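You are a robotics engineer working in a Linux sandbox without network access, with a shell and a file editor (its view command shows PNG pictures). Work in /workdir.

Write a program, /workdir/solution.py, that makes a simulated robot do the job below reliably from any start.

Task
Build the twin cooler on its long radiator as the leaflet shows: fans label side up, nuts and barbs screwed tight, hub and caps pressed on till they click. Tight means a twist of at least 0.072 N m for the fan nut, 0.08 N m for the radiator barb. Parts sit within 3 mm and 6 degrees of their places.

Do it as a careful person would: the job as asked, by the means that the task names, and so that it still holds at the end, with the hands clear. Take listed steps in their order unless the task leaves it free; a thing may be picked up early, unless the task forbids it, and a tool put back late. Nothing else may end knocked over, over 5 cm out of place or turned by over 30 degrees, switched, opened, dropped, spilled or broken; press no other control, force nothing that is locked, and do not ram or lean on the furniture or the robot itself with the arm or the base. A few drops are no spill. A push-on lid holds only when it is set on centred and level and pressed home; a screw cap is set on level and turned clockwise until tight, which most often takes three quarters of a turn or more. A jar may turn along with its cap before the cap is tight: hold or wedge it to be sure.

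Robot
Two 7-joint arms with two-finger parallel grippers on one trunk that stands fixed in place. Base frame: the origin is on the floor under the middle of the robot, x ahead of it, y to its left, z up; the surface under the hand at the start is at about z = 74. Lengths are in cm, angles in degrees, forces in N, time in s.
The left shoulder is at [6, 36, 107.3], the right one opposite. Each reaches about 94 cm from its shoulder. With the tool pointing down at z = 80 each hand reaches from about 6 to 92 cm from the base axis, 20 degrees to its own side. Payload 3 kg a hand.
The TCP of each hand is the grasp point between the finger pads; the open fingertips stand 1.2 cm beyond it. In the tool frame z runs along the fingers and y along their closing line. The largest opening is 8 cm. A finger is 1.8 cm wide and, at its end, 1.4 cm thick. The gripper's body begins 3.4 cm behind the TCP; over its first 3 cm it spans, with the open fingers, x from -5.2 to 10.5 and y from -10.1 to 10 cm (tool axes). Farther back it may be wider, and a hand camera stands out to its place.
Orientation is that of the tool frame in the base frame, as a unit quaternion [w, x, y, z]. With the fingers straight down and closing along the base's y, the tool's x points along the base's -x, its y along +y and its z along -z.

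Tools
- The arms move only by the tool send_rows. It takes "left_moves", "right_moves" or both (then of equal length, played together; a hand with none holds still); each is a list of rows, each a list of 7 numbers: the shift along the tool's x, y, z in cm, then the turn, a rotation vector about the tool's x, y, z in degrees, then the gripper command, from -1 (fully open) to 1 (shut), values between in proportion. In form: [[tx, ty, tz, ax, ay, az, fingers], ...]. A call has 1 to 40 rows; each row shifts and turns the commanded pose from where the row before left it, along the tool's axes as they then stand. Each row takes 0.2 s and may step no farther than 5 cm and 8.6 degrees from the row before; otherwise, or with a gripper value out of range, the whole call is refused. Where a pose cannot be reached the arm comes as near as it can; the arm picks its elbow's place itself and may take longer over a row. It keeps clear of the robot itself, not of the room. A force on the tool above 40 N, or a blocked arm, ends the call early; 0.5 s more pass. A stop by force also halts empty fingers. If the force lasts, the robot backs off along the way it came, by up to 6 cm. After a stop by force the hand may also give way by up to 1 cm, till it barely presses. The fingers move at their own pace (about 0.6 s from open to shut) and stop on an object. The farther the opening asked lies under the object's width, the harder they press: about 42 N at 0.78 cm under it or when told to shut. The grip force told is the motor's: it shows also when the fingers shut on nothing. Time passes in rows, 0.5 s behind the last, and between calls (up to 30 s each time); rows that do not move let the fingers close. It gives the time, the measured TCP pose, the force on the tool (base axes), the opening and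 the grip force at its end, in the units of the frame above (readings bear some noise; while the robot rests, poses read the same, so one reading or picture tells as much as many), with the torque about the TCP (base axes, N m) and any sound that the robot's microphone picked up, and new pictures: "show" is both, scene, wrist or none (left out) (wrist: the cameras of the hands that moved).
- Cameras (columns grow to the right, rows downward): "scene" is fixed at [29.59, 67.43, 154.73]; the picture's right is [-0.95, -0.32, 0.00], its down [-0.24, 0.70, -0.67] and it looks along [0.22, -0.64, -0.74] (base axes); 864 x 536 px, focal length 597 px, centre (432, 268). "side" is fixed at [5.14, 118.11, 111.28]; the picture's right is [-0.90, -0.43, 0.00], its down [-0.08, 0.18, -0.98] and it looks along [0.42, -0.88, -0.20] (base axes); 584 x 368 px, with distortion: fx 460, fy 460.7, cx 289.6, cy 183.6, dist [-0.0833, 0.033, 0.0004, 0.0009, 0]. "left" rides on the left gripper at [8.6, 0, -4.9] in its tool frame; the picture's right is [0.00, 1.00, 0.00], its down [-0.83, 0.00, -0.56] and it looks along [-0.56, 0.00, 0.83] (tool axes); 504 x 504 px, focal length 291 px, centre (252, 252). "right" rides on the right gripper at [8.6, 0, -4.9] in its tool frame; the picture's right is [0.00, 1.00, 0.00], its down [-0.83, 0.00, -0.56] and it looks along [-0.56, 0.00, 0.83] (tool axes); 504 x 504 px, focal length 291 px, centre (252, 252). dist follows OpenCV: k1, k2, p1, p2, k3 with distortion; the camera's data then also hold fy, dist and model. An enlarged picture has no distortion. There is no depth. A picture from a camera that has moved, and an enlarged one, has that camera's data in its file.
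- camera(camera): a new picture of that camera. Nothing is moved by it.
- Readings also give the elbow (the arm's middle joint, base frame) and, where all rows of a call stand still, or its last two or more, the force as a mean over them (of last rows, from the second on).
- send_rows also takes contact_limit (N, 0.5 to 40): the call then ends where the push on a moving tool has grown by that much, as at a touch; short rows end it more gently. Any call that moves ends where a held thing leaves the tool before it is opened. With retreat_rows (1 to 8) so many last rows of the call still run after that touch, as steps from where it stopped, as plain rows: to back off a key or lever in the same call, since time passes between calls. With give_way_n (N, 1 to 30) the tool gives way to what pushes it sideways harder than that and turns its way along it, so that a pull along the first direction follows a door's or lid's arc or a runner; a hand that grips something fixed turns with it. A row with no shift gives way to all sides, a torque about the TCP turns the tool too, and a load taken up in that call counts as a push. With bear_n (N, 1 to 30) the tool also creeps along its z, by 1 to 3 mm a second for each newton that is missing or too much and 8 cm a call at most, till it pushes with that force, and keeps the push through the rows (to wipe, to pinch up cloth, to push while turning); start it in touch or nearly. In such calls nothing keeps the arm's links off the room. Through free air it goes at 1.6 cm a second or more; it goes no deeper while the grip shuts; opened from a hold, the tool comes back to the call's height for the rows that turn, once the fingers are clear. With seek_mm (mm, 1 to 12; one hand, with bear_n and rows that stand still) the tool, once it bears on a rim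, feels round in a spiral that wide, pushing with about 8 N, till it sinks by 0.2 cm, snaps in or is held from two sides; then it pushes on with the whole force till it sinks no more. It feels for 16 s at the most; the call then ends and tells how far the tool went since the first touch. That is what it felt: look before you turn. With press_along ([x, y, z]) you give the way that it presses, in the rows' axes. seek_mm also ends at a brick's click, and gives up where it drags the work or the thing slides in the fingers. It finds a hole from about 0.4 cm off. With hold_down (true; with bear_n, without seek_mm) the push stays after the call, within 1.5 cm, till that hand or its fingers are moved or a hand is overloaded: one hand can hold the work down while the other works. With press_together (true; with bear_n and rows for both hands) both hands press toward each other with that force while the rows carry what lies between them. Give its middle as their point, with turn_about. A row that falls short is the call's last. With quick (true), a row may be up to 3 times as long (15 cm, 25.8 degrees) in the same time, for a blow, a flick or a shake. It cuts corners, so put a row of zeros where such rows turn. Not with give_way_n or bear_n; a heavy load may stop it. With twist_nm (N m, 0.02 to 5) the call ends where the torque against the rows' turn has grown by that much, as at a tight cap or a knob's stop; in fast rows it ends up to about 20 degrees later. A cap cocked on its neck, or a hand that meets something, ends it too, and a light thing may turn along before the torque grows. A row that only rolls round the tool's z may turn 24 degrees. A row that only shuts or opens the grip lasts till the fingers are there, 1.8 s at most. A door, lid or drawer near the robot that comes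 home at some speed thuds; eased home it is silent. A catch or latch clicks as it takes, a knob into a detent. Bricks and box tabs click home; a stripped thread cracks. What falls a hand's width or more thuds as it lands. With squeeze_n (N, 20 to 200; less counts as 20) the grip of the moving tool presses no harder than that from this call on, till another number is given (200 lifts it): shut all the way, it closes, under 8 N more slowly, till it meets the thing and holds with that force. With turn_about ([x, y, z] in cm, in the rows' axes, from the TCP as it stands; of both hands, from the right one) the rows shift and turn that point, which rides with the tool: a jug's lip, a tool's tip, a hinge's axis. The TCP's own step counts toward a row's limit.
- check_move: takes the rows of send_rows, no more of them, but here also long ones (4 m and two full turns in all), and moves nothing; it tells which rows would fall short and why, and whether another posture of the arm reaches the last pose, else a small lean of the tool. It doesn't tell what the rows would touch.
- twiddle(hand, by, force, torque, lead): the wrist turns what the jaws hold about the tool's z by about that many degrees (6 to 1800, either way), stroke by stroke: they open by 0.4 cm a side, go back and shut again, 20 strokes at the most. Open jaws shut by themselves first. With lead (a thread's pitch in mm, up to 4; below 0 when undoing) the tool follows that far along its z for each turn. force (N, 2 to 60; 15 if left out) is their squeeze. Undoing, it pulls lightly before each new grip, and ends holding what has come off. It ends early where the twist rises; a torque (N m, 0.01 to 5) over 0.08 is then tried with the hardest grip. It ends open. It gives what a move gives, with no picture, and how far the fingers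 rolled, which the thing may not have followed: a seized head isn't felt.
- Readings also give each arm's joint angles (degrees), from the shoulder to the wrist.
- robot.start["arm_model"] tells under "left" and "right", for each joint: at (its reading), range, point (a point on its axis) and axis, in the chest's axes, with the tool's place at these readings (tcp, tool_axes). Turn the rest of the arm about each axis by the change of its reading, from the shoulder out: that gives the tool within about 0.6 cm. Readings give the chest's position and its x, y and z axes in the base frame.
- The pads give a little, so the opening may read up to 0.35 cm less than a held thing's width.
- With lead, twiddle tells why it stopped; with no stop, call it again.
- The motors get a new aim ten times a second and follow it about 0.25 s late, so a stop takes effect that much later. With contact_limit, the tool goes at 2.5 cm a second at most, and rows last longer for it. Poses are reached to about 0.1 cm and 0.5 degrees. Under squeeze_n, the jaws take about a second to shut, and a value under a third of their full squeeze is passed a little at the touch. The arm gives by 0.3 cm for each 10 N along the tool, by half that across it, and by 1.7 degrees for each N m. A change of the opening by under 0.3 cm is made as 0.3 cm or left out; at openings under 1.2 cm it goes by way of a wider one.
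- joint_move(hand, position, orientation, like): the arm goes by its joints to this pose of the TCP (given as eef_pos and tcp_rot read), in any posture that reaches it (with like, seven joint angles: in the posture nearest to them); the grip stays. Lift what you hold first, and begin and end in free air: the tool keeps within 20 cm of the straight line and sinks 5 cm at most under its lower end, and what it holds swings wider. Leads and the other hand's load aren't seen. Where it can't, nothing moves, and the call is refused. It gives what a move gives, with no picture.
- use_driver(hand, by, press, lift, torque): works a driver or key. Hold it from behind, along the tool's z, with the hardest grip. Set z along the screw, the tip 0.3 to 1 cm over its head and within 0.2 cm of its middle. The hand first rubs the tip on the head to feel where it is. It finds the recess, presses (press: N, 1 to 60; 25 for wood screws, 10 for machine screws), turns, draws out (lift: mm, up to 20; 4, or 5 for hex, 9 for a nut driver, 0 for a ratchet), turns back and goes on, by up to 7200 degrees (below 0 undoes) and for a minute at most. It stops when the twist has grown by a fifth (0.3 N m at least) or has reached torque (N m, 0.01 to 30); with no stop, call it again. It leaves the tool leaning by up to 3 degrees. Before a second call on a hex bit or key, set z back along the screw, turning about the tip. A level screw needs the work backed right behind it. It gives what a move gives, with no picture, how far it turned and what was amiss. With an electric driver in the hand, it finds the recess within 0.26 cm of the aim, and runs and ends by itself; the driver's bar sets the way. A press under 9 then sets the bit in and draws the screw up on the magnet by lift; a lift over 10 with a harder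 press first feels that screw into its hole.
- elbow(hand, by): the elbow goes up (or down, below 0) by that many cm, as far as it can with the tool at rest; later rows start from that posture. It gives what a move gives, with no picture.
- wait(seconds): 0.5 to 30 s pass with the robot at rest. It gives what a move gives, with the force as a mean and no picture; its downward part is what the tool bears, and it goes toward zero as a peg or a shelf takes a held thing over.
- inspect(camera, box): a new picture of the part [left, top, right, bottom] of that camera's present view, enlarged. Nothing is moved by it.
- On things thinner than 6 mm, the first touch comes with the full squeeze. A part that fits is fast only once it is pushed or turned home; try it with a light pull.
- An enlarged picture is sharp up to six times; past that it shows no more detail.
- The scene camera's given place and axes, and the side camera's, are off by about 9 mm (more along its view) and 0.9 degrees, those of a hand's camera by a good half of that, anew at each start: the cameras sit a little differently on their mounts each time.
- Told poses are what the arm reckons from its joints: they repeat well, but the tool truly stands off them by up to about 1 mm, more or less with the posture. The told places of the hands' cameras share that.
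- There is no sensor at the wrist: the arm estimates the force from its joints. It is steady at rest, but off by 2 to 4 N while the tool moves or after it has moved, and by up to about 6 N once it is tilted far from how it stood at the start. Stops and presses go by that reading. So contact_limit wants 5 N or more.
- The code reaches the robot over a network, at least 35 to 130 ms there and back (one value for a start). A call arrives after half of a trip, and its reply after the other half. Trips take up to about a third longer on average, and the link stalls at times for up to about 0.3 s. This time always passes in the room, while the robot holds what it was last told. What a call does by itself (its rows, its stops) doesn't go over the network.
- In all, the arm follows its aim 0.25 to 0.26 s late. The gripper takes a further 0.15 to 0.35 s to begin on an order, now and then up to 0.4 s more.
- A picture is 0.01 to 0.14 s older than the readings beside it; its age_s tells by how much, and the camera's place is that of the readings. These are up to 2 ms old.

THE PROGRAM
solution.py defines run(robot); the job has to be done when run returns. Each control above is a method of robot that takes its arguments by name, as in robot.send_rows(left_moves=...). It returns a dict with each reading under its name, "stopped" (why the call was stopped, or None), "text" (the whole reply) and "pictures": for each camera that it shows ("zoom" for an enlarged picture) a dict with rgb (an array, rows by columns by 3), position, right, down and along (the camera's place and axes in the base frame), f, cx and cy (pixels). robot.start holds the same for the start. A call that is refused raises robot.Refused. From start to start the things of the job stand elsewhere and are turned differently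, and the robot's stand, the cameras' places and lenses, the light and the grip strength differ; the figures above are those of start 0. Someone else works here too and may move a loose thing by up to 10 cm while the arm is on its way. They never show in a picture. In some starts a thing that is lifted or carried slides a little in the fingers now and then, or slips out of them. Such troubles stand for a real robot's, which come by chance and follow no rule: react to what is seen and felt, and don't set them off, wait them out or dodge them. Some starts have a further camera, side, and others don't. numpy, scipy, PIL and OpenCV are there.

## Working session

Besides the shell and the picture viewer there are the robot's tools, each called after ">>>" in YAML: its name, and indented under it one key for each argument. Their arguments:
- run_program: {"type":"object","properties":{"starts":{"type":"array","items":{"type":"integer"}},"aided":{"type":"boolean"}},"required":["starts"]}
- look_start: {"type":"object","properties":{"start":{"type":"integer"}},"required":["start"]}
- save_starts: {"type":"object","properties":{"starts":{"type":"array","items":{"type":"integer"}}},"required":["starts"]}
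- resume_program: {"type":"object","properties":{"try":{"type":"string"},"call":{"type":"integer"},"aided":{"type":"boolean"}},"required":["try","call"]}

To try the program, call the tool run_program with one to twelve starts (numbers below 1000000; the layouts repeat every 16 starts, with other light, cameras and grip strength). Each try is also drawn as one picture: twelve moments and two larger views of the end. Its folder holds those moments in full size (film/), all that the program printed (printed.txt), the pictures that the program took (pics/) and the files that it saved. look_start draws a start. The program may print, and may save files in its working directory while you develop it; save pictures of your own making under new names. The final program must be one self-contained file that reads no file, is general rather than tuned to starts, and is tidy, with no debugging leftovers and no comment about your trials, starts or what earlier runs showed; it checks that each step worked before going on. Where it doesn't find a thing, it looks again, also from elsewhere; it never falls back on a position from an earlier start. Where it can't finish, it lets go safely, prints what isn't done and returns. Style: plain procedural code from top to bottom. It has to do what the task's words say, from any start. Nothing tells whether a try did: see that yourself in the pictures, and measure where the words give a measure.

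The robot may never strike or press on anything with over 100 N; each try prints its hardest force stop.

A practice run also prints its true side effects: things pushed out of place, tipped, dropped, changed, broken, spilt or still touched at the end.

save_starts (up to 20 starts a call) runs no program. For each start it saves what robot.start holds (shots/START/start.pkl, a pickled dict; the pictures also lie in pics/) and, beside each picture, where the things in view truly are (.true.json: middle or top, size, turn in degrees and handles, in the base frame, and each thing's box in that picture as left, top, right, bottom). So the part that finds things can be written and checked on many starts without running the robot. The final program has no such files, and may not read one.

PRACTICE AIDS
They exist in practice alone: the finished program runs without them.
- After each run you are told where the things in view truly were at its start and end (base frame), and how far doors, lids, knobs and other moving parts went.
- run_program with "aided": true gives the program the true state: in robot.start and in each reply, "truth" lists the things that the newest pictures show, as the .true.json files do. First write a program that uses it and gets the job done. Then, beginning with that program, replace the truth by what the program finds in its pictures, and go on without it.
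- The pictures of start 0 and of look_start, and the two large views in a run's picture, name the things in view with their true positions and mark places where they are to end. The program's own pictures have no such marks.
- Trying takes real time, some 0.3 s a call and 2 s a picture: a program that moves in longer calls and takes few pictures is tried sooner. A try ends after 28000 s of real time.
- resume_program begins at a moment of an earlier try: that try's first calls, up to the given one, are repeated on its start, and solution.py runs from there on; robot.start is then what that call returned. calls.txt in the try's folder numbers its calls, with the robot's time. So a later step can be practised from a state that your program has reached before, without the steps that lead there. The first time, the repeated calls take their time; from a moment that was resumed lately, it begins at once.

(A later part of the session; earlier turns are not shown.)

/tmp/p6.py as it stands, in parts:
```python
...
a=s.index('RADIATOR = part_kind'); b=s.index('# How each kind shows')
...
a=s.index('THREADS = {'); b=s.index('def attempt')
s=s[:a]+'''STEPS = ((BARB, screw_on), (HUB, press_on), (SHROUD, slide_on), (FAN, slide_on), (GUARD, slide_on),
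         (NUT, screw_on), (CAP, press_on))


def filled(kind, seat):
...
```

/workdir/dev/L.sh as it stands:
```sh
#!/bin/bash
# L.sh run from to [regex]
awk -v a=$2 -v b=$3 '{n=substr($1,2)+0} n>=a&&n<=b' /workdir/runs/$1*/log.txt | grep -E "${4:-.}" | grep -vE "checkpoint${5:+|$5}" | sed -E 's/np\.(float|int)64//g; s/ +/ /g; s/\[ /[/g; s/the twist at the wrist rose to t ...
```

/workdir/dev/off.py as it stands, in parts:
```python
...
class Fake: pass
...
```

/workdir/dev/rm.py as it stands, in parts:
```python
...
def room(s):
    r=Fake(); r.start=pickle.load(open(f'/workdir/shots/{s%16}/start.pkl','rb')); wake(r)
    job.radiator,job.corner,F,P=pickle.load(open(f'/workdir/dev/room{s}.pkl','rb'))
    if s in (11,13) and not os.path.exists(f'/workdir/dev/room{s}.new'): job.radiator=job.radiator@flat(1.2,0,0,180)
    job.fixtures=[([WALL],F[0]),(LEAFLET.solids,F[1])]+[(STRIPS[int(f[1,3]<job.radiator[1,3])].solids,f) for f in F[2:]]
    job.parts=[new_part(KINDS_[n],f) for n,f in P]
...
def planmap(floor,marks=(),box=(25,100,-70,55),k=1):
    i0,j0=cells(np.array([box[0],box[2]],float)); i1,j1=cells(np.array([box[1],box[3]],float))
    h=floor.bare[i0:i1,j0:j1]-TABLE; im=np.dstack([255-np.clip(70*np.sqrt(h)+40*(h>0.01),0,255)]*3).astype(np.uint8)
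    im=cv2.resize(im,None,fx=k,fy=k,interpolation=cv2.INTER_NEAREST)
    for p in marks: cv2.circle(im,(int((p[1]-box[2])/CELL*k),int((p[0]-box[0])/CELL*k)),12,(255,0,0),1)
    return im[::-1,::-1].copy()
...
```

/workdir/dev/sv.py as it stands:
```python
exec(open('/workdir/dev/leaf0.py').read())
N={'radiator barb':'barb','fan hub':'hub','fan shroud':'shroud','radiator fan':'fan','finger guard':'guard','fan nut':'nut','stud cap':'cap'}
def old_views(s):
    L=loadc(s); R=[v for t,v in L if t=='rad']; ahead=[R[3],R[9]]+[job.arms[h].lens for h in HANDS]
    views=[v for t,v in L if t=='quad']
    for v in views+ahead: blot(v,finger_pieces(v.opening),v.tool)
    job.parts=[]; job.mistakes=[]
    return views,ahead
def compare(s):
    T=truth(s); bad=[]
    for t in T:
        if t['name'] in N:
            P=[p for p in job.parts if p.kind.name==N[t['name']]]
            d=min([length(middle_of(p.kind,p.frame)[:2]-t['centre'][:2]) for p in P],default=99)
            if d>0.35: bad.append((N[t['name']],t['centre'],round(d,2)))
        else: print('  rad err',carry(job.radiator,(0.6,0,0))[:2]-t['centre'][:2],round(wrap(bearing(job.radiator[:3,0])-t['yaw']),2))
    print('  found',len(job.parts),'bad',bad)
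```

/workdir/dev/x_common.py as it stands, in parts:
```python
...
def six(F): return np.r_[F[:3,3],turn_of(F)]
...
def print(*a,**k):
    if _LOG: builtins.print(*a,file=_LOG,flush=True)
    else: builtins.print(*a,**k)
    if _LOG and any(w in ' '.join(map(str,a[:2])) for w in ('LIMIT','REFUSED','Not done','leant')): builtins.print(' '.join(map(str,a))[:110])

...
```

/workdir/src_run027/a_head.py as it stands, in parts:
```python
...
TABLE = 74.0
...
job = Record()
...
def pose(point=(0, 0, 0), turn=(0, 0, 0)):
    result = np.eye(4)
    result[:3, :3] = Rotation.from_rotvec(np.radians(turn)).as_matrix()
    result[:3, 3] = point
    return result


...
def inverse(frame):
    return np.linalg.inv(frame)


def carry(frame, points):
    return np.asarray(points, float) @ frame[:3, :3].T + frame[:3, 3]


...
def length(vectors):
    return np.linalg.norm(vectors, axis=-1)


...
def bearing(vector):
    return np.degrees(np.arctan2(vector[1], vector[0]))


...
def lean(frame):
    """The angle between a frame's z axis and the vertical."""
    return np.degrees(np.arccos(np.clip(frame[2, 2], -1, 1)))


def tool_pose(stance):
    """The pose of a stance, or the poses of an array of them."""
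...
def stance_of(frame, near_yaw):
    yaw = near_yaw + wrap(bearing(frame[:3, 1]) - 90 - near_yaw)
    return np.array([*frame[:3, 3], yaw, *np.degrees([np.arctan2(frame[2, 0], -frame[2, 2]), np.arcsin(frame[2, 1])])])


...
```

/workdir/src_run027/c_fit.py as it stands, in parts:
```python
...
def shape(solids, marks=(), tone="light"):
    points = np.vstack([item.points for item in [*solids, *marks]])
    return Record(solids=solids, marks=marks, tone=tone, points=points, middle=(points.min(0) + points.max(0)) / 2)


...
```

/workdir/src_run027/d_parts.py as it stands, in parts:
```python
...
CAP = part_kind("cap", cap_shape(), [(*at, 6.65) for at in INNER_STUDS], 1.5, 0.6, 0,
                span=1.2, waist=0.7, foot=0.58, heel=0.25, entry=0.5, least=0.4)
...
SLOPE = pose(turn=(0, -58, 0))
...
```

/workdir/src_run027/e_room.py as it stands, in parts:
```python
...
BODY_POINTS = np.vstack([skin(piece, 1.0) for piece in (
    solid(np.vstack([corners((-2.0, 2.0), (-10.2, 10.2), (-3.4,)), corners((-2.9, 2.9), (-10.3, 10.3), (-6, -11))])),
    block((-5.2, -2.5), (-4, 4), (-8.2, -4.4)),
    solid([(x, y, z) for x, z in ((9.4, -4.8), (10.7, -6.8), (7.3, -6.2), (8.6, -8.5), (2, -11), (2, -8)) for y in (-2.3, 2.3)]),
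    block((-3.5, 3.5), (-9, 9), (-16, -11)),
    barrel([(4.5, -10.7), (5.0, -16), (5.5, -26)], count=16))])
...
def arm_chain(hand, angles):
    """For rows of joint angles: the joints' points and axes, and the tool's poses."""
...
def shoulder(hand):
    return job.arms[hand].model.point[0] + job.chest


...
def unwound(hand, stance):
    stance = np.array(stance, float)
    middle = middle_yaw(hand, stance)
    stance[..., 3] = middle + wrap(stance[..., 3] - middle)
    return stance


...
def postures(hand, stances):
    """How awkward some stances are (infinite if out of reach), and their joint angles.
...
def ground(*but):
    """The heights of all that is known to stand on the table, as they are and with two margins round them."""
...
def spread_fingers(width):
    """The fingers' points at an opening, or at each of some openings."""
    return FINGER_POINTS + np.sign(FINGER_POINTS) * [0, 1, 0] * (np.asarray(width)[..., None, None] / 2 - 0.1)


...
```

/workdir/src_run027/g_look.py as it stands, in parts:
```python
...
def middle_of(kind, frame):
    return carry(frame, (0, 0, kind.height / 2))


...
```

```bash
cd /workdir && cat > dev/t152.py <<'EOF'
exec(open('/workdir/dev/rm.py').read())
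from scipy.optimize import least_squares
room(152); r=Fake(); h='right'
stop=np.array([-21.8,40.6,3.,87.1,-4.7,65.6,-185.9]); goal=np.array([-20.338,24.828,-0.,116.022,-11.429,30.208,-135.982])
for f in (0.15,0.2,0.26,0.3,0.35):
    s=(stop-f*goal)/(1-f); print(f,s,stance_of(arm_chain(h,s[None])[2][0],180))
print(stance_of(arm_chain(h,goal[None])[2][0],180))
G=tool_pose(stance_of(arm_chain(h,goal[None])[2][0],180))
print('true stop', stance_of(G@pose([1.205,-2.372,2.397],[-1.704,-23.281,-44.332]),180))
EOF
python3 dev/t152.py; python3 - <<'EOF'
import json,glob
print(open('/workdir/runs/027_start152/printed.txt').read()[:1500])
EOF
```

```text
0.15 [ -22.058   43.383    3.529   81.996   -3.513   71.846 -194.709] [ 68.268 -58.209  86.782 176.614 -16.715  -3.862]
0.2 [ -22.165   44.543    3.75    79.869   -3.018   74.448 -198.379] [ 68.292 -58.021  86.78  179.679 -17.823  -5.952]
0.26 [ -22.314   46.142    4.054   76.938   -2.336   78.035 -203.439] [ 68.293 -57.74   86.807 183.86  -19.037  -9.089]
0.3 [ -22.427   47.359    4.286   74.705   -1.816   80.768 -207.293] [ 68.269 -57.512  86.851 187.028 -19.698 -11.653]
0.35 [ -22.587   49.093    4.615   71.527   -1.077   84.657 -212.779] [ 68.198 -57.17   86.951 191.554 -20.21  -15.514]
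[ 65.222 -58.531  88.902 125.141  11.005  -0.603]
true stop [ 68.124 -58.494  86.804 169.174 -13.351   0.229]
Not done: 2 of 2 of the barbs not fitted.
Not done: 1 of 1 of the hubs not fitted.
Not done: 2 of 2 of the shrouds not fitted.
Not done: 2 of 2 of the fans not fitted.
Not done: 2 of 2 of the guards not fitted.
Not done: 4 of 4 of the nuts not fitted.
Not done: 4 of 4 of the caps not fitted.
```

```bash
cd /workdir && cat > dev/t152.py <<'EOF'
exec(open('/workdir/dev/rm.py').read())
from scipy.optimize import least_squares
room(152); r=Fake(); h='right'
stop=np.array([-21.8,40.6,3.,87.1,-4.7,65.6,-185.9]); goal=np.array([-20.338,24.828,-0.,116.022,-11.429,30.208,-135.982])
G=arm_chain(h,goal[None])[2][0]
def res(x):
    s,g,f,z=x[:7],x[7:14],x[14],x[15]
    S=tool_pose((68.2,-57.47,z,190.27,-25,0)); T=arm_chain(h,np.array([s,g]))[2]
    return np.r_[3*six(inverse(S)@T[0])*[1,1,1,.3,.3,.3],3*six(inverse(G)@T[1])*[1,1,1,.3,.3,.3],s+(g-s)*f-stop,0.01*(g-goal)]
x0=np.r_[-16,48.8,0,76,-11,78,-201.8,goal,0.26,86]
o=least_squares(res,x0); print(o.x[:7],o.x[7:14],o.x[14:],o.fun.round(1),sep='\n')
EOF
python3 dev/t152.py; python3 - <<'EOF'
import json,glob
for f in sorted(glob.glob('/workdir/runs/027_start152/pics/*'))[-12:]: print(f)
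EOF
```

```text
[ -14.476   46.928   -3.418   76.237   -5.254   79.106 -205.288]
[ -34.486   25.503   14.018  115.539  -16.609   31.625 -134.145]
[ 0.279 86.483]
[-0.1  0.1  0.   2.9  1.6 -0.4  0.1  0.3 -0.3  1.8 -1.8 -0.1  1.7  0.3 -1.5  0.1 -3.7  0.2  0.5 -0.1  0.   0.1 -0.  -0.1  0.   0. ]
/workdir/runs/027_start152/pics/090_zoom.json
/workdir/runs/027_start152/pics/090_zoom.png
/workdir/runs/027_start152/pics/098_zoom.json
/workdir/runs/027_start152/pics/098_zoom.png
/workdir/runs/027_start152/pics/104_zoom.json
/workdir/runs/027_start152/pics/104_zoom.png
/workdir/runs/027_start152/pics/109_zoom.json
/workdir/runs/027_start152/pics/109_zoom.png
/workdir/runs/027_start152/pics/114_right.json
/workdir/runs/027_start152/pics/114_right.png
/workdir/runs/027_start152/pics/115_zoom.json
/workdir/runs/027_start152/pics/115_zoom.png
```

```bash
cd /workdir && ls shots/8 shots/8/pics runs/027_start152/pics | head -40; python3 - <<'EOF'
import cv2,glob,numpy as np
fs=sorted(glob.glob('/workdir/shots/8/pics/*.png')); print(fs)
ims=[cv2.imread(f) for f in fs if 'scene' in f or 'side' in f]
H=max(i.shape[0] for i in ims)
cv2.imwrite('/workdir/pics/a.png',np.hstack([(255*(np.pad(i,((0,H-i.shape[0]),(0,0),(0,0)))/255.)**0.7).astype(np.uint8) for i in ims]))
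EOF
```

```text
runs/027_start152/pics:
000_left.json
000_left.png
000_right.json
000_right.png
000_scene.json
000_scene.png
000_side.json
000_side.png
003_zoom.json
003_zoom.png
004_zoom.json
004_zoom.png
005_zoom.json
005_zoom.png
006_zoom.json
006_zoom.png
009_left.json
009_left.png
010_zoom.json
010_zoom.png
011_zoom.json
011_zoom.png
013_zoom.json
013_zoom.png
017_zoom.json
017_zoom.png
018_zoom.json
018_zoom.png
019_zoom.json
019_zoom.png
020_zoom.json
020_zoom.png
022_zoom.json
022_zoom.png
023_zoom.json
023_zoom.png
024_zoom.json
024_zoom.png
025_zoom.json
['/workdir/shots/8/pics/000_left.png', '/workdir/shots/8/pics/000_right.png', '/workdir/shots/8/pics/000_scene.png', '/workdir/shots/8/pics/000_side.png']
```

View /workdir/pics/a.png

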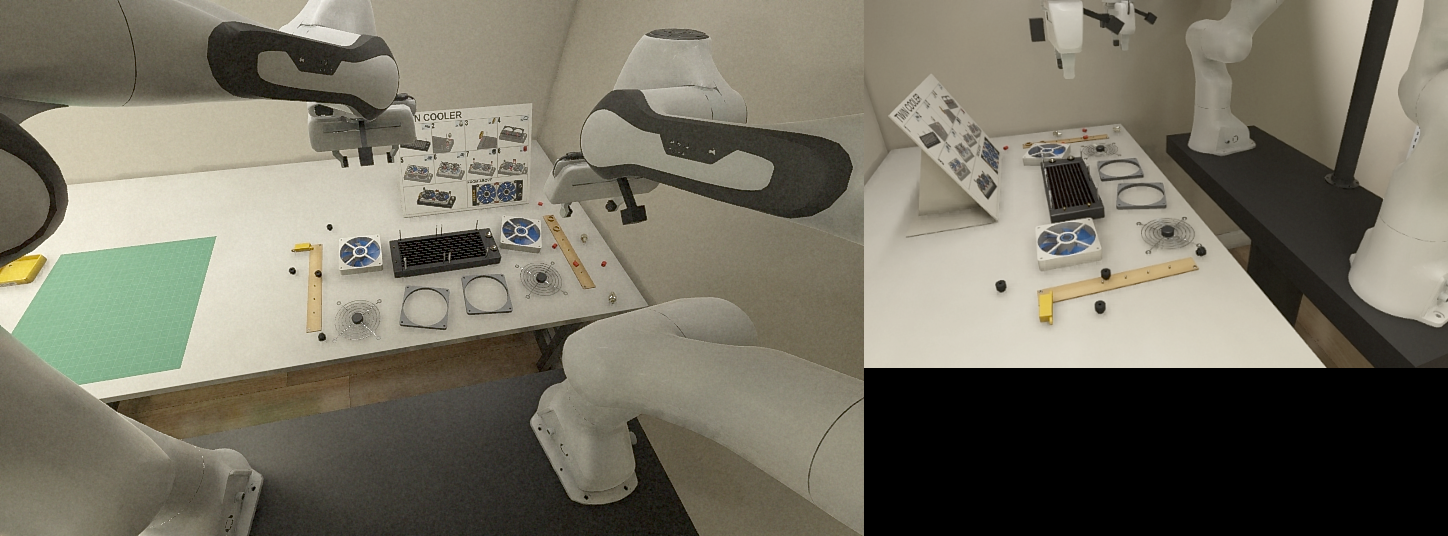

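```bash
cd /workdir && W=170 dev/L.sh 027_start146 700 790 | grep -v "radiator\|study\|ends" ; echo; W=170 dev/L.sh 027_start154 1015 1085 | grep -v "radiator\|study\|ends"; echo;  W=170 dev/L.sh 027_start155 865 925 | grep -v "radiator\|study\|ends"
```

```text
[700] twiddle 5.66 None 2 [-0.05 0.02 0.41 -120.07 0.27 0.38] 2.72
[702] twiddle 5.33 None 2 [-0.01 0.01 0.41 -120.17 0.06 -0.14] 2.81
[704] twiddle 5.0 None 2 [-0.03 0.05 0.39 -119.81 -0.10 0.04] 2.8
[706] twiddle 4.66 None 2 [0.01 0.01 0.34 -120.06 0.10 -0.04] 2.62
[708] twiddle 4.33 None 2 [-0.10 0.05 0.34 -120.06 -0.14 -0.06] 2.81
[710] twiddle 4.0 None 2 [0.03 0.02 0.31 -120.06 -0. -0. ] 2.72
[712] twiddle 3.66 None 2 [0.07 -0.01 0.33 -119.96 0.04 0.10] 2.81
[714] twiddle 3.33 None 2 [0.01 -0.01 0.19 -119.81 -0. -0. ] 2.82
[716] twiddle 3.0 None 2 [0.04 0.03 0.16 -120.17 -0.06 0.14] 2.63
[718] twiddle 2.66 None 2 [0.01 0.02 0.17 -120.06 0.10 -0.04] 2.82
[720] twiddle 2.33 None 2 [-0.00 0.00 0.20 -119.81 -0.25 -0.02] 2.8
[722] twiddle 2.0 None 2 [0.06 0.04 0.10 -119.96 0.10 -0.04] 2.63
[724] twiddle 1.66 None 2 [-0.08 -0.00 0.13 -120.32 0.25 0.02] 2.81
[726] twiddle 1.33 None 2 [-0.06 0.03 0.12 -119.96 -0.10 0.04] 2.8
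[728] twiddle 1.0 None 2 [-0.05 -0.01 0.16 -119.96 0.06 -0.14] 2.62
[730] twiddle 0.66 None 2 [-0.11 0.03 -0.00 -119.81 -0.04 -0.10] 2.82
[732] twiddle 0.33 None 4 [0.11 0.02 -0.01 -118.62 0.14 0.06] 2.74
[734] twiddle 0.33 the jaws are shut, and hold nothing 0 [0.00 -0.20 0.02 -0.21 -0.23 0.10] 0.0
[736] SETBACK the nut is not fast in its place
[740] refind [0.45 0.45 0.45 0.45 0.45 0.45] [-1.00 0.63 0.04 0.05 -0.18 -3.76]
[752] hover fit [45.61 9.78 82.46 71.10 0.10 0.15 ] 0.78 [-0.01 0.01 0.01 -0.00 0.05 0.07]
[755] shut 1.62 1.8 [0.01 -0.03 -0.04]
[757] grip nut 0.83 [0.03 -0.00 -0.02 0.04 0.32 -0.33] 0.38
[758] twiddle 0.50 None 2 [0.01 -0.02 -0.03 -119.87 0.10 -0.04] 2.62
[760] twiddle 0.41 TQ 2 [0.03 -0.07 0.01 -17.20 0.10 0.05] 2.82
[762] twiddle 0.40 TQ 2 [0.02 -0.00 0.03 -16.84 0.10 0.05] 2.82
[773] plan nut [('right', 0), ('left', 0)] left ('left', 'shift', (1), (4.12))
[777] hover shift [68.36 21.37 75.81 92.41 12.04 0.03] 0.64 [-0.02 -0.03 0.06 -0.05 0.04 0.36]
[780] shut 1.61 1.8 [-0.00 -0.00 0.02]
[782] grip nut 0.72 [0.01 0. -0.03 -0.11 0.44 0.15] 0.56
[787] grip nut 0.81 [-0.00 -0.00 0.00 -0.19 -0.01 0.72 ] 0.16
[788] set [70.01 24.04 75.87 80. 11.47 0.16] False [-0.8, -0.6, 5.0] 0.17

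[1015] set on nut 0.48 False [0.1, -1.9, 1.8]
[1016] twiddle 5.58 None 2 [-0.08 0.08 0.46 -149.93 -0.03 -0.15] 2.8
[1018] twiddle 5.16 None 2 [-0.00 -0.01 0.55 -150.08 0.25 0.02] 2.81
[1020] twiddle 4.75 None 2 [0.00 -0.00 0.39 -149.83 -0.15 0.03] 2.62
[1022] twiddle 4.33 None 2 [-0.00 -0.02 0.37 -149.93 0.31 -0.06] 2.8
[1024] twiddle 3.91 None 2 [-0.02 -0.00 0.32 -150.08 -0.19 -0.12] 2.81
[1026] twiddle 3.5 None 2 [-0.01 -0.06 0.28 -149.93 -0. 0. ] 2.62
[1028] twiddle 3.08 None 2 [-0.02 0.00 0.26 -150.18 -0.15 0.03] 2.8
[1030] twiddle 2.66 None 2 [-0.06 -0.06 0.24 -150.08 0.22 -0.13 ] 2.81
[1032] twiddle 2.25 None 2 [-0.01 0.01 0.25 -149.77 -0.25 -0.02] 2.62
[1034] twiddle 1.83 None 2 [-0.09 -0.09 0.04 -150.08 -0.06 0.09] 2.81
[1036] twiddle 1.41 None 2 [-0.15 -0.12 0.00 -150.08 0.22 -0.13 ] 2.81
[1038] twiddle 1.0 None 2 [-0.13 -0.12 0.00 -149.77 0.22 0.28] 2.63
[1040] twiddle 0.61 TQ 3 [-0.08 -0.01 -0.01 -121.22 -0.31 -0.33] 2.83
[1042] twiddle 0.61 the jaws are shut, and hold nothing 0 [0.00 0.01 0.00 0.15 -0.07 -0.14] 0.0
[1044] SETBACK the nut is not fast in its place
[1048] refind [0.45 0.45 0.45 0.45 0.45 0.30] [0.83 -0.54 0.02 0.14 -0.08 -3.56]
[1060] hover fit [60.16 -15.29 82.48 196.33 -0.02 0.28] 0.54 [0.00 0.00 -0.01 0.06 -0.02 -4.00]
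[1063] shut 1.72 1.8 [-0.03 0.03 0.02]
[1065] grip nut 0.74 [0.07 -0.01 -0.05 0.22 0.33 0.16] 0.50
[1066] twiddle 0.52 None 2 [-0.11 0.03 -0.00 -150.28 0.15 -0.06] 2.81
[1068] twiddle 0.35 TQ 3 [-0.05 -0.07 -0.01 -85.96 0.15 0.02] 2.62
[1070] twiddle 0.34 TQ 2 [0.00 -0.02 -0.03 -6.92 0.10 0.12] 2.62
[1080] plan cap [('left', 0), ('right', 0)] right ('right', 'turn', (1), (4.65))
[1085] hover turn [53.55 -44.18 75.64 112.84 47. 0. ] 0.88 [-0.04 -0.02 -0.01 -0.14 0.01 -6.44]

[866] twiddle 3.60 None 2 [-0.22 0.04 0.18 -150.45 0.11 0.00] 2.83
[868] twiddle 3.19 None 2 [-0.28 0.04 0.18 -149.64 0.10 0.23] 2.81
[870] twiddle 2.77 None 2 [-0.24 0.05 0.17 -149.98 -0.09 -0.35 ] 2.82
[872] twiddle 2.35 None 2 [-0.24 0.03 0.14 -149.98 0.12 -0.10] 2.62
[874] twiddle 1.94 None 2 [-0.18 0.05 0.11 -149.98 -0.12 0.10] 2.83
[876] twiddle 1.52 None 2 [-0.28 -0.04 0.09 -150.33 0.22 0.01] 2.81
[878] twiddle 1.10 None 2 [-0.31 0.07 0.09 -149.98 -0.10 -0.12] 2.81
[880] twiddle 0.69 None 2 [-0.43 0.08 0.10 -150.22 -0.13 0.33] 2.62
[882] twiddle 0.27 None 2 [-0.50 0.12 0.13 -149.75 0.00 -0.11] 2.81
[884] twiddle -0.14 None 2 [-0.57 0.09 -0.14 -150.22 -0.00 0.11] 2.83
[886] twiddle -0.56 None 2 [-0.61 0.08 0.07 -149.98 0.24 -0.21] 2.62
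[888] SETBACK the nut is not fast in its place
[892] refind [0.34 0.34 0.34 0.34 0.35 0.38 ] [-0.10 -0.21 -0.11 0.27 -0.32 -0.68]
[904] hover fit [58.51 -12.54 82.50 111.59 -0.01 0.10] 0.84 [-0.03 -0.02 -0.02 0.03 -0.04 4.96]
[907] shut 1.69 1.8 [0.00 -0.01 0.01]
[909] grip nut 0.88 [0.07 -0.00 -0.00 0.05 0.15 -0.37] 0.24
[910] twiddle 0.09 None 2 [-0.04 0.04 -0.08 -149.88 0. -0. ] 2.81
[912] twiddle 0.03 TQ 2 [-0.02 0.04 -0.03 -22.57 0. 0. ] 2.82
[914] twiddle -0.02 TQ 2 [-0.04 0.04 0.02 -26.86 -0.16 0.00] 2.82
[925] plan nut [('right', 0)] left ('left', 'shift', (2), (9.0))
```

```bash
cd /workdir && W=170 dev/L.sh 027_start154 1335 1420 | grep -v "radiator"
```

```text
[1336] grip cap 0.87 [-0.02 0.00 0.01 0.19 0.04 0.18] 0.07
[1341] way right [51.32 -3.49 82.40 94.31 -0.80 0.02] 20 0.39
[1343] grip cap 0.70 [-0.03 0.00 0.00 0.19 0.92 0.05] 1.02
[1350] set on cap 0.08 True [-1.5, -1.9, -3.4]
[1350] pressed True 0.08 [-1.5, -1.9, -3.4]
[1350] pressed True 0.08 [-1.5, -1.9, -3.4]
[1350] pressed True 0.08 [-1.5, -1.9, -3.4]
[1360] ends 0.57 0.40 0.0 0.0
[1360] study cap 0.57 0.08 [61.18 -41.80 74.94] 109.24
[1360] study cap 0.57 0.08 [61.18 -41.80 74.94] 109.24
[1360] plan cap [('left', 0), ('right', 0)] right ('right', 'pry', (2), (12.33))
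[1364] hover pry [61.44 -40.27 75.26 168.57 -1.29 0. ] 0.85 [-0.04 0.02 -0.01 -0.08 0.08 1.38]
[1367] shut 3.99 1.74 [0.09 0.33 -0.00]
[1368] SETBACK the cap was not gripped
[1379] ends 0.79 0.52 0.18 -0.17
[1379] study cap 0.79 0.08 [58.98 -41.63 74.93] 90.03
[1379] study cap 0.79 0.08 [58.98 -41.63 74.93] 90.03
[1379] plan cap [('left', 0), ('right', 0)] right ('right', 'pry', (2), (11.98))
[1384] hover pry [59.36 -39.92 75.56 12.33 4.94 0. ] 0.76 [-0.02 0.02 -0.02 -0.08 -0.05 -3.10]
[1387] shut 3.25 1.47 [0.09 -0.39 0.07]
[1388] SETBACK the cap was not gripped
[1398] ends 0.64 0.51 0.0 0.0
[1398] study cap 0.64 0.08 [59.83 -41.19 74.96] 90.09
[1398] study cap 0.64 0.08 [59.83 -41.19 74.96] 90.09
[1398] plan cap [('left', 0), ('right', 0)] right ('right', 'shift', (2), (8.66))
[1403] hover shift [60.10 -40.49 75.68 -20.78 0. 0. ] 0.63 [0.02 0.02 -0.01 0.45 -0.37 22.03]
[1406] shut 1.46 1.5 [-0.05 0.03 0.02]
[1408] grip cap 0.36 [0.09 -0.08 -0.08 -0.27 0.11 -1.80] 89.76
[1413] grip cap 0.87 [0.00 0.08 0.00 0.04 0.05 0.54] 90.09
[1414] set [56.07 -31.94 75.34 -20. -0.13 -0.38] False [-1.5, -2.7, -0.5] 90.09
```

```bash
cd /workdir && cat > dev/t_shift.py <<'EOF'
import re,glob,numpy as np,sys
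for f in sorted(glob.glob('/workdir/runs/027_*/log.txt')):
    L=open(f).read().split('\n'); last=''; out=[]
    for l in L:
        if ' twiddle ' in l: last='tw:'+l[:30]
        elif ' pressed ' in l: last='press'
        elif ' fitted ' in l: last='slide'
        m=re.match(r'\[(\d+)\] (radiator \d \S+ \S+|refind \[[^\]]*\]) \[([^\]]*)\]',l)
        if m:
            v=np.array(m[3].split(),float)
            if np.hypot(*v[:2])>0.35 or abs(v[5])>1.2: out.append((m[1],last[:26],m[2][:22],v[[0,1,5]].round(2).tolist()))
            last=''
    print(f[14:27]); [print('   ',*o) for o in out]
EOF
python3 dev/t_shift.py; for s in 144 147; do grep twiddle runs/027_start$s/log.txt | grep -A0 "torque" | sed -E 's/the twist at the wrist rose to the torque asked for/TQ/; s/ +/ /g' | cut -c1-90; echo; done
```

```text
027_start144/
027_start146/
    740 tw:[734] twiddle 0.333 the refind [0.453 0.454 0. [-1.01, 0.64, -3.77]
027_start147/
027_start148/
027_start149/
027_start150/
027_start151/
027_start152/
027_start154/
    1048 tw:[1042] twiddle 0.617 th refind [0.454 0.453 0. [0.84, -0.55, -3.56]
027_start155/
027_start158/
027_start159/
[138] twiddle 0.069 TQ 3 [ -0.096 -0.025 -0.138 -84.742 0. 0. ] 3.28
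[140] twiddle -0.078 TQ 2 [ -0.096 0.065 -0.038 -34.777 -0.14 -0.082] 3.28
[142] twiddle -0.194 TQ 2 [ -0.086 0.025 0.052 -13.6 0.123 0.106] 3.04
[144] twiddle -0.2 TQ 2 [ 0.034 0.045 0.052 -6.141 0.229 -0.001] 3.12
--
[280] twiddle 0.103 TQ 3 [ 0.003 -0.011 0.035 -112.34 -0.111 0.118] 3.08
[282] twiddle 0.1 TQ 2 [-0.007 0.039 0.025 -1.084 0.185 -0.135] 3.0
--
[736] twiddle -0.092 TQ 3 [ -0.005 -0.071 -0.078 -101.817 0.044 -0.106] 2.8
[738] twiddle -0.125 TQ 2 [ 0.055 -0.091 0.082 -14.024 -0.256 -0.014] 2.72
--
[806] twiddle -0.147 TQ 3 [ 0.015 0.034 0.074 -135.374 0.101 -0.127] 2.84
[808] twiddle -0.15 TQ 2 [ 0.015 0.064 0.074 -1.452 -0.156 -0.044] 2.64
--
[901] twiddle -0.072 TQ 3 [ -0.01 0.072 -0.035 -90.893 -0.133 -0.337] 2.76
[903] twiddle -0.078 TQ 2 [ 0.03 -0.008 0.005 -8.626 0.117 -0.112] 2.64
--
[997] twiddle -0.072 TQ 3 [ -0.11 0.033 0.04 -91.501 -0.264 -0.221] 2.64
[999] twiddle -0.078 TQ 2 [ 0.01 -0.007 0.05 -9.307 0.113 -0.018] 2.64

[160] twiddle 0.072 TQ 3 [ 0.027 -0.156 -0.02 -85.55 -0.06 -0.249] 2.95
[162] twiddle 0.069 TQ 2 [-0.033 0.014 -0.04 -1.057 0.229 0.009] 2.95
--
[277] twiddle 0.069 TQ 3 [ -0.032 0.016 0.052 -89.054 0.227 0.027] 2.95
[279] twiddle 0.067 TQ 2 [-0.022 0.006 0.052 -1.64 -0.016 0.161] 2.95
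--
[782] twiddle -0.164 TQ 2 [ 0.025 0.043 -0.043 -31.32 0. -0. ] 2.84
[784] twiddle -0.331 TQ 2 [ 0.005 0.063 0.037 -39.326 0.149 -0.064] 2.84
[786] twiddle -0.333 TQ 2 [ 0.005 0.003 -0.013 0.117 -0.172 -0.151] 2.74
--
[862] twiddle -0.103 TQ 2 [-0.015 0.043 0.04 -7.388 -0.392 0.131] 2.66
[864] twiddle -0.106 TQ 2 [-0.045 -0.037 0.01 -0.392 0.162 -0.01 ] 2.63
--
[932] twiddle -0.111 TQ 3 [ -0.059 0.031 -0.052 -48.073 0.362 0.016] 2.63
[934] twiddle -0.117 TQ 2 [-0.019 0.031 -0.012 -7.127 0.162 -0.01 ] 2.63
--
[1001] twiddle -0.169 TQ 3 [ 0.002 -0.009 -0.072 -79.424 0.113 0.018] 2.84
[1003] twiddle -0.286 TQ 2 [ 0.002 -0.079 0.028 -6.283 0.162 0.001] 2.74
[1005] twiddle -0.292 TQ 2 [ 0.022 -0.009 0.018 -6.446 0.162 0.001] 2.74
```

```bash
cd /workdir && cat > dev/t13.py <<'EOF'
exec(open('/workdir/dev/rm.py').read())
room(13); fl=ground()
print(job.corner[:3,3],[six(f) for _,f in job.fixtures]); 
for p in job.parts: print(p.kind.name,middle_of(p.kind,p.frame),round(lean(p.frame)),round(bearing(p.frame[:3,2])))
im=planmap(fl,box=(25,115,-65,55),k=1)
fs=sorted(glob.glob('/workdir/shots/13/pics/*.png')); sc=[cv2.imread(f)[...,::-1] for f in fs if 'scene' in f][0]
cv2.imwrite('pics/a.png',np.hstack([np.pad(im,((0,sc.shape[0]-im.shape[0]),(0,0),(0,0))),sc])[...,::-1])
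EOF
python3 dev/t13.py; ls -d runs/*start13 runs/*start29 runs/*start141 runs/*start125 2>/dev/null; cat dev/plan.py
```

```text
[ 33.189 -53.126  74.   ] [array([ 33.189, -53.126,  74.   ,   0.   ,   0.   ,   0.   ]), array([77.931, -1.756, 73.825, -0.017, -0.144,  3.545]), array([ 55.532, -40.117,  73.915,  -0.001,   0.012,  -0.126]), array([55.395, 32.99 , 73.884, -0.041,  0.026,  0.089])]
fan [67.09  21.46  75.156] 0 104
fan [ 60.636 -28.458  75.124] 0 -119
shroud [45.724  3.692 74.494] 0 -95
shroud [ 45.679 -12.518  74.361] 0 100
guard [ 42.722 -28.524  74.685] 0 129
guard [45.001 20.384 74.747] 0 -163
hub [54.8   36.804 74.855] 90 -37
cap [ 73.409 -28.662  74.597] 90 -23
cap [ 79.794 -28.565  74.596] 90 109
cap [ 74.075 -33.174  74.595] 90 -13
cap [ 90.271 -25.332  74.594] 90 109
nut [80.156 34.358 74.793] 180 -8
nut [79.079 30.281 74.793] 180 -61
nut [38.705 36.16  74.929] 180 147
nut [57.912 25.948 74.745] 0 -30
barb [ 80.159 -40.369  74.992] 90 -94
barb [ 57.341 -43.139  74.949] 90 -102
runs/007_start13
runs/024_start141
exec(open('/workdir/dev/rm.py').read())
ims=[]
for s in [int(a) for a in sys.argv[1:]]:
    room(s); print('start',s,end=''); t0=time.time()
    for p in job.parts: p.frame=set_level(p.kind,p.frame)[0]
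    for kind,skill in STEPS:
        out=[]
        for seat in kind.seats:
            fitters=hands_for(kind,seat,ground(*[p for p in job.parts if p.kind is kind and p.seat is None])); loose=[p for p in job.parts if p.kind is kind and p.seat is None]
            if not loose: continue
            ch=[best_grip(kind,p.frame,ground(p),fitters) for p in loose]
            i=np.argmin([(c.cost if c else 99)+length((p.frame-job.radiator@seat)[:3,3])/25 for p,c in zip(loose,ch)]); c=ch[i]
            out.append(''.join(h[0][0]+"+ -"[1-h[1]].strip() for h in fitters)+':'+(f'{c.hand[0]}{c.use[0]}{c.steps}/{c.cost-4*c.steps:.1f}' if c else 'NONE'+str(loose[i].frame[:2,3].round())))
            if c and c.use=='pry': print('\n    PRY',kind.name,loose[i].frame[:2,3],c.stance,round(c.span,2),round(c.width,2))
            if not c:
                p=loose[i]; m=middle_of(kind,p.frame); ims.append(planmap(ground(),[m],(m[0]-15,m[0]+15,m[1]-15,m[1]+15),2)[:296,:296])
            loose[i].seat=seat
        print(' ',kind.name,*out,end=';')
    print(round(time.time()-t0))
if ims: sheet(ims,n=4)
```

View /workdir/pics/a.png

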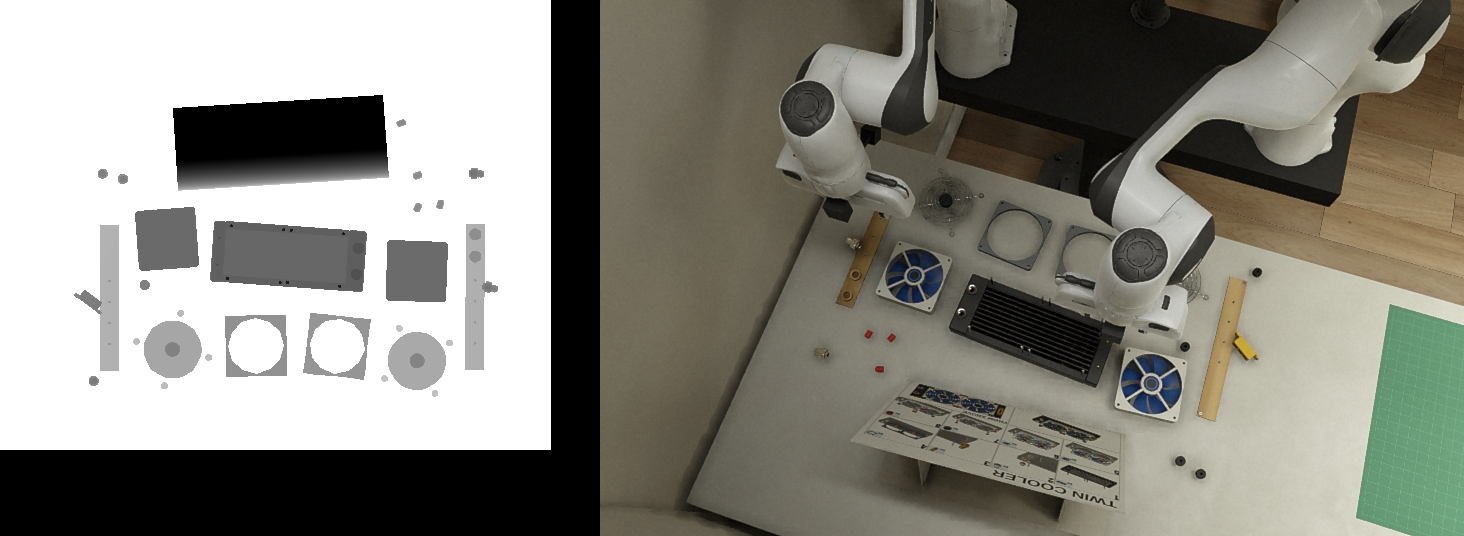

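```bash
cd /workdir && sed -n 1,124p src/d_parts.py
```

```text
# ---------------------------------------------------------------- the parts, each with its origin under its middle

HOLES = [(x, y) for x in (-5.25, 5.25) for y in (-5.25, 5.25)]
OUTER_STUDS = [(x, y) for x in (-11.25, 11.25) for y in (-5.25, 5.25)]
INNER_STUDS = [(x, y) for x in (-0.75, 0.75) for y in (-5.25, 5.25)]
PORTS = [(14.4, y) for y in (-2.6, 2.6)]
PINS = [(-13.5, y) for y in (-2.7, 2.7)]
STUD_TOP, PORT_TOP, PIN_TOP = 7.33, 3.67, 3.8
DIAGONALS = (45, 135, 225, 315)
FAN_RINGS = ((5.685, 2.5, 1), (1.995, 2.45, -1), (1.487, 2.545, 1), (1.117, 2.545, -1), (0.92, 2.545, 1))


def radiator_shape(body=1, tubes=False):
    solids = [block(xs, (-6, 6), (0.04, 3), 0.39, sign=body) for xs in ((12.2, 15.8), (-14.6, -12.2))]
    solids += [block((-12.2, 12.2), ys, (0, 2.98), 0.05, sign=body) for ys in ((4.7, 6), (-6, -4.7))]
    solids += [block((-12.2, 12.2), (-5, 5), (0.3, 2.6), sign=None)]
    for paint, at in enumerate(OUTER_STUDS + INNER_STUDS, 1):
        solids += [barrel([(0.175, 3), (0.175, 6.5)], at, 16, paint=paint),
                   barrel([(0.2, 6.5), (0.2, 7.23), (0.1, STUD_TOP)], at, 16, paint=paint)]
    solids += [barrel([(1.03, 3), (1.03, PORT_TOP)], at, paint=9) for at in PORTS]
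    solids += [barrel([(0.175, 3), (0.175, 3.65), (0.09, PIN_TOP)], at, 16, paint=10) for at in PINS]
    sides = [(0.09 + 0.94 * tube + 0.104 * side, side) for tube in range(-4, 5) for side in (-1, 1) if tubes]
    return shape(solids, [line_mark((-11.8, y, 2.81), (11.8, y, 2.81), (0, side, 0), -1) for y, side in sides])


def plate(height):
    return solid(np.vstack([hoop(0.73, z, np.sign(at) * 5.215) for at in HOLES for z in (0, height)]))


def spoke(angle, inner, outer, z, aside=0.0, sign=0):
    across = heading(angle + 90) * (1 if aside >= 0 else -1)
    return line_mark(*[heading(angle) * radius + across * abs(aside) + UP * z for radius in (inner, outer)], across, sign)


def shroud_shape():
    return shape([plate(1.0)], [ring_mark(0.25, 1.0, at, 1) for at in HOLES] + [ring_mark(5.7, 1.0)])


def fan_shape():
    return shape([plate(2.5)], [ring_mark(0.21, 2.5, at, 1) for at in HOLES]
                 + [ring_mark(radius, z, sign=sign) for radius, z, sign in FAN_RINGS]
                 + [spoke(angle, 2.3, 5.3, 2.49, aside, -1) for angle in DIAGONALS for aside in (-0.2, 0.2)])


def guard_shape():
    marks = [side for radius in (2.2, 3.055, 3.91, 4.765, 5.615) for side in wire(ring_mark(radius, 0.4), 0.082)]
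    marks += [side for angle in DIAGONALS for side in wire(spoke(angle, 1.5, 6.7, 0.21), 0.07)]
    return shape([barrel([(1.39, 0.2), (1.39, 1.35), (1.25, 1.5)], sign=1)]
                 + [barrel([(0.57, 0), (0.57, 0.15)], at, paint=1) for at in HOLES],
                 marks + [ring_mark(0.26, 0.15, at) for at in HOLES])


def barb_shape():
    return shape([barrel([(0.65, 0), (0.65, 0.45)], paint=1),
                  barrel([(0.95, 0.45), (1.0, 0.5), (1.0, 1.48), (0.95, 1.53)], paint=2),
                  barrel([(0.6, 1.53), (0.6, 1.95)], paint=3),
                  barrel([(0.675, 1.95), (0.6, 2.35)], paint=3),
                  barrel([(0.675, 2.35), (0.56, 2.85)], paint=3)], [ring_mark(0.45, 2.85, sign=1)])


def hub_shape():
    return shape([block((-0.79, 0.79), (-2.19, 2.19), (0, 1.98), 0.1, sign=-1)]
                 + [barrel([(0.59, 0), (0.59, 0.38)], (0, y), sign=-1) for y in (-2.7, 2.7)], tone="yellow")


def nut_shape():
    return shape([barrel([(0.59, 0), (0.59, 0.5)], sign=1),
                  barrel([(0.85, 0.5), (0.9, 0.55), (0.9, 1.55), (0.85, 1.6)], sign=1)], [ring_mark(0.27, 1.6)])


def cap_shape():
    return shape([barrel([(0.555, 0), (0.595, 0.04), (0.595, 1.3), (0.39, 1.5)], sign=-1)], tone="red")


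def part_kind(name, form, seats, height, radius, period, more=(), cover=None, **measures):
    """radius: half its width, as it lies on its side. period: the turn after which it looks the same, 0 if round.

    more: pieces that take up room but hide nothing. cover: the pieces that it is made of, if not its shape's.
    span: its width where it is gripped, and waist: the height of that place. foot: how far above its base the
    finger tips stay when it is fitted, and heel: when it is stood up. face: the height of its holes' upper rims.
    entry: how high over its seat it may bear once it has found it. least: the score from which a fit is a sighting."""
    bulk = [*(cover or form.solids), *more]
    hull = solid(np.vstack([piece.points for piece in [*form.solids, *more]]))
    return Record(name=name, form=form, seats=[flat(*at) for at in seats], count=len(seats), height=height, radius=radius,
                  period=period, bulk=bulk, hull=hull.points, skin=skin(hull, 1.2), cover=cover or form.solids, **measures)


def shroud_walls():
    """The shroud's ring as twelve convex pieces."""
    walls = []
    for first in range(0, 360, 30):
        rays = np.array([heading(first + turn) for turn in (0, 15, 30)])
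        rim = np.vstack([5.65 * rays[::2], 6.0 * rays / np.abs(rays).max(1, keepdims=True)])
        walls.append(solid(np.vstack([rim, rim + UP])))
    return walls


RADIATOR = part_kind("radiator", radiator_shape(), [], 3.0, 6.0, 360)
TUBED_RADIATOR, FITTINGS = radiator_shape(tubes=True), radiator_shape(body=None)
BARB = part_kind("barb", barb_shape(), [(*at, 3.22) for at in PORTS], 2.85, 1.0, 0,
                 span=2.0, waist=1.0, foot=0.55, heel=0.35, entry=0.58, least=0.25, pitch=0.13, turns=3.0)
HUB = part_kind("hub", hub_shape(), [(-13.5, 0, 3.0)], 2.0, 0.8, 180,
                span=1.6, waist=1.2, foot=0.5, heel=0.78, entry=0.5, least=0.4)
SHROUD = part_kind("shroud", shroud_shape(), [(x, 0, 3.0) for x in (-6, 6)], 1.0, 6.0, 90, cover=shroud_walls(),
                   span=0.25, foot=0.15, face=1.0, entry=0.3, least=0.4)
FAN = part_kind("fan", fan_shape(), [(x, 0, 4.0) for x in (-6, 6)], 2.5, 6.0, 90,
                span=4.0, foot=1.5, face=2.5, entry=0.3, least=0.4)
GUARD = part_kind("guard", guard_shape(), [(x, 0, 6.5) for x in (-6, 6)], 1.5, 6.0, 90, [barrel([(5.7, 0.3), (5.7, 0.49)])],
                  span=2.8, foot=0.62, face=0.15, entry=0.3, least=0.3)
NUT = part_kind("nut", nut_shape(), [(*at, 6.65) for at in OUTER_STUDS], 1.6, 0.9, 0,
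                span=1.8, waist=1.05, foot=0.6, heel=0.3, entry=0.58, least=0.4, pitch=0.07, turns=6.0)
CAP = part_kind("cap", cap_shape(), [(*at, 6.65) for at in INNER_STUDS], 1.5, 0.6, 0,
                span=1.2, waist=0.7, foot=0.58, heel=0.25, entry=0.5, least=0.4)

# How each kind shows from high up: its look, the height of that, and the rings round its middle that have it or lack it.
SIGNS = {"fan": ("blue", 1.8, [(2.2, 5.4, 1.5), (6.2, 7, -1)]), "shroud": ("grey", 1.0, [(4.4, 5.2, -1), (5.7, 6.05, 1)]),
         "guard": ("dark", 1.3, [(0, 1.3, 1), (1.8, 3, -1)]), "hub": ("yellow", 1.2, [(0, 1.1, 1), (3.4, 4, -1)]),
         "cap": ("red", 0.7, [(0, 0.6, 1), (1.4, 1.8, -0.5)]), "nut": ("dark", 1.0, [(0, 0.8, 1), (1.5, 2, -1)]),
         "barb": ("glitter", 1.2, [(0, 1.1, 1.5), (2.2, 2.8, -1)])}

SLOPE = pose(turn=(0, -58, 0))


def leaflet_shape():
```

```bash
cd /workdir && cat > dev/t13.py <<'EOF'
exec(open('/workdir/dev/rm.py').read())
room(13); h='right'
cap=[p for p in job.parts if p.kind is CAP and p.frame[0,3]>88][0]; job.parts=[cap]; m=middle_of(CAP,cap.frame)
Lf=job.fixtures[1][1]; toB=inverse(Lf@SLOPE)
def board_dist(P):
    q=carry(toB,P); d=np.stack([np.maximum(0,np.maximum(0.3-q[...,0],q[...,0]-31.2)),np.maximum(0,np.abs(q[...,1])-21),np.maximum(0,np.abs(q[...,2]+0.15)-0.15)],-1)
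    return length(d)
BP=np.vstack([BODY_POINTS])
rng=np.random.default_rng(0); N=400000
st=rng.uniform((0,0,0,-120,-60,-16),(0,0,0,220,70,16),(N,6)); sp=rng.uniform((-0.7,-3,0.3),(0.7,3,1.1),(N,3)); sp[::2,1]=0
T=tool_pose(st)[:,:3,:3]; st[:,:3]=m-(T@sp[...,None])[...,0]
span=np.ptp(T[:,:,1]@carry(cap.frame,CAP.hull).T,axis=1); w=span+0.7+2*np.abs(sp[:,1])
F=tool_pose(st)
# quick reach filter
fl=F[:,:3,3]-21.5*F[:,:3,2]; ok=(length(fl-shoulder(h))<81.5)&(w<8)
idx=np.flatnonzero(ok); print(len(idx))
low=np.concatenate([ ((spread_fingers(w[s])@F[s,2,:3,None])[...,0].min(1)+F[s,2,3]) for s in np.array_split(idx,200)]); idx=idx[low>TABLE+0.02]; print(len(idx))
cam=(F[idx,2,:3]@BP[::3].T).min(1)+F[idx,2,3]; idx=idx[cam>TABLE+0.35]; print(len(idx))
d=np.concatenate([board_dist(BP[::2]@F[s,:3,:3].transpose(0,2,1)+F[s,None,:3,3]).min(1) for s in np.array_split(idx,200)]); idx=idx[d>0.5]; d=d[d>0.5]; print(len(idx))
c,ang=postures(h,unwound(h,st[idx])); g=np.isfinite(c); idx,d,ang,c=idx[g],d[g],ang[g],c[g]; print(len(idx))
for k in np.argsort(-d)[:25]:
    i=idx[k]; p,a,t=arm_chain(h,ang[k:k+1]); line=p[0,4]+np.array([0,.25,.5,1])[:,None]*(p[0,3]-p[0,4]); fore=board_dist(np.vstack([line,line[:2]+6*a[0,5]])).min()-7
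    print(st[i].round(1),sp[i].round(2),'span %.1f d %.2f fore %.1f c %.1f'%(span[i],board_dist(carry(F[i],BP)).min(),fore,c[k]),ang[k].round(0))
EOF
time python3 dev/t13.py
```

```text
112556
3971
2402
27
2
[  89.   -25.3   75.7 -114.4   49.    -2.7] [-0.49  1.25  1.05] span 1.7 d 0.50 fore 8.8 c 4.0 [ 1. 82. -0. 39. 59. 54. 81.]
[  90.1  -25.6   75.5 -118.6   47.7   -0.1] [-0.5   0.    0.82] span 1.7 d 0.59 fore 7.9 c 4.1 [ 1. 83. -0. 38. 59. 48. 83.]
real	0m4.018s
user	0m3.356s
sys	0m1.078s
```

```bash
cd /workdir && cat > dev/t13.py <<'EOF'
exec(open('/workdir/dev/rm.py').read())
room(13); h='right'
cap=[p for p in job.parts if p.kind is CAP and p.frame[0,3]>88][0]; job.parts=[cap]; m=middle_of(CAP,cap.frame)
Lf=job.fixtures[1][1]; toB=inverse(Lf@SLOPE)
def board_dist(P):
    q=carry(toB,P); d=np.stack([np.maximum(0,np.maximum(0.3-q[...,0],q[...,0]-31.2)),np.maximum(0,np.abs(q[...,1])-21),np.maximum(0,np.abs(q[...,2]+0.15)-0.15)],-1)
    return length(d)
BP=BODY_POINTS; rng=np.random.default_rng(0)
def ev(X):
    st=np.c_[np.zeros((len(X),3)),X[:,:3]]; sp=X[:,3:]; T=tool_pose(st)[:,:3,:3]; st[:,:3]=m-(T@sp[...,None])[...,0]
    span=np.ptp(T[:,:,1]@carry(cap.frame,CAP.hull).T,axis=1); w=span+0.8+2*np.abs(sp[:,1]); F=tool_pose(st)
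    low=(spread_fingers(w)@F[:,2,:3,None])[...,0].min(1)+F[:,2,3]-TABLE
    P=BP@F[:,:3,:3].transpose(0,2,1)+F[:,None,:3,3]; cam=P[...,2].min(1)-TABLE; d=board_dist(P)
    c,ang=postures(h,unwound(h,st)); s=d.min(1)+10*np.minimum(0,low-0.05)+3*np.minimum(0,cam-0.4)-np.where(np.isfinite(c),0,50)-5*np.maximum(0,w-8)
    return s,st,ang,c,d,low,span
for name,x,lim in (('up',[-118,48,0,-0.3,0,0.8],0.0),('up',[-118,48,0,-0.3,0,0.8],2.5),('down',[70,-31,0,0,0,0.8],0.0),('down',[70,-31,0,0,0,0.8],2.5),('side',[-95,50,-8,0,0,0.8],2.5)):
    x=np.array(x,float)
    for it in range(30):
        X=np.clip(x+rng.normal(0,1,(300,6))*[12,8,4,.3,1,.2]*0.9**it,(-400,-60,-16,-0.55,-lim,0.3),(400,72,16,0.55,lim,1.0)); X[0]=x
        s,st,ang,c,d,low,span=ev(X); i=s.argmax(); x=X[i]
    print(name,round(s[i],2),st[i].round(1),x[3:].round(2),ang[i].round(0),round(c[i],1),'near',BP[d[i].argmin()].round(1),'low %.2f span %.2f'%(low[i],span[i]))
EOF
time python3 dev/t13.py
```

```text
up 1.15 [  90.1  -25.7   75.7 -116.8   50.7   -0. ] [-0.55  0.    1.  ] [ 1. 84. -0. 36. 62. 51. 80.] 4.3 near [ 2.1 -8.3 -3.8] low 0.30 span 1.74
up 1.11 [  89.9  -25.6   75.7 -117.    50.1   -1.4] [-0.55  0.23  0.99] [ 1. 84.  0. 36. 61. 52. 82.] 4.3 near [10.4 -2.3 -6.3] low 0.23 span 1.74
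down 0.0 [ 90.1 -25.5  75.6  41.9 -32.1   1.2] [0.37 0.   0.93] [  5.  77.  -0.  49.  36.  34. -63.] 2.5 near [-2.5  9.3 -4.8] low 0.09 span 1.75
down 0.35 [ 89.3 -25.2  75.6  65.9 -33.1  -1.7] [ 0.34 -0.91  1.  ] [  3.  82.  -0.  36.  38.  50. -85.] 4.1 near [-2.1  6.3 -3.8] low 0.05 span 1.73
side 1.13 [  90.   -25.7   75.6 -116.9   50.1   -0.3] [-0.46  0.05  1.  ] [ 1. 84.  0. 36. 61. 51. 81.] 4.3 near [10.4 -2.3 -6.3] low 0.22 span 1.74
real	0m16.931s
user	0m16.584s
sys	0m0.141s
```

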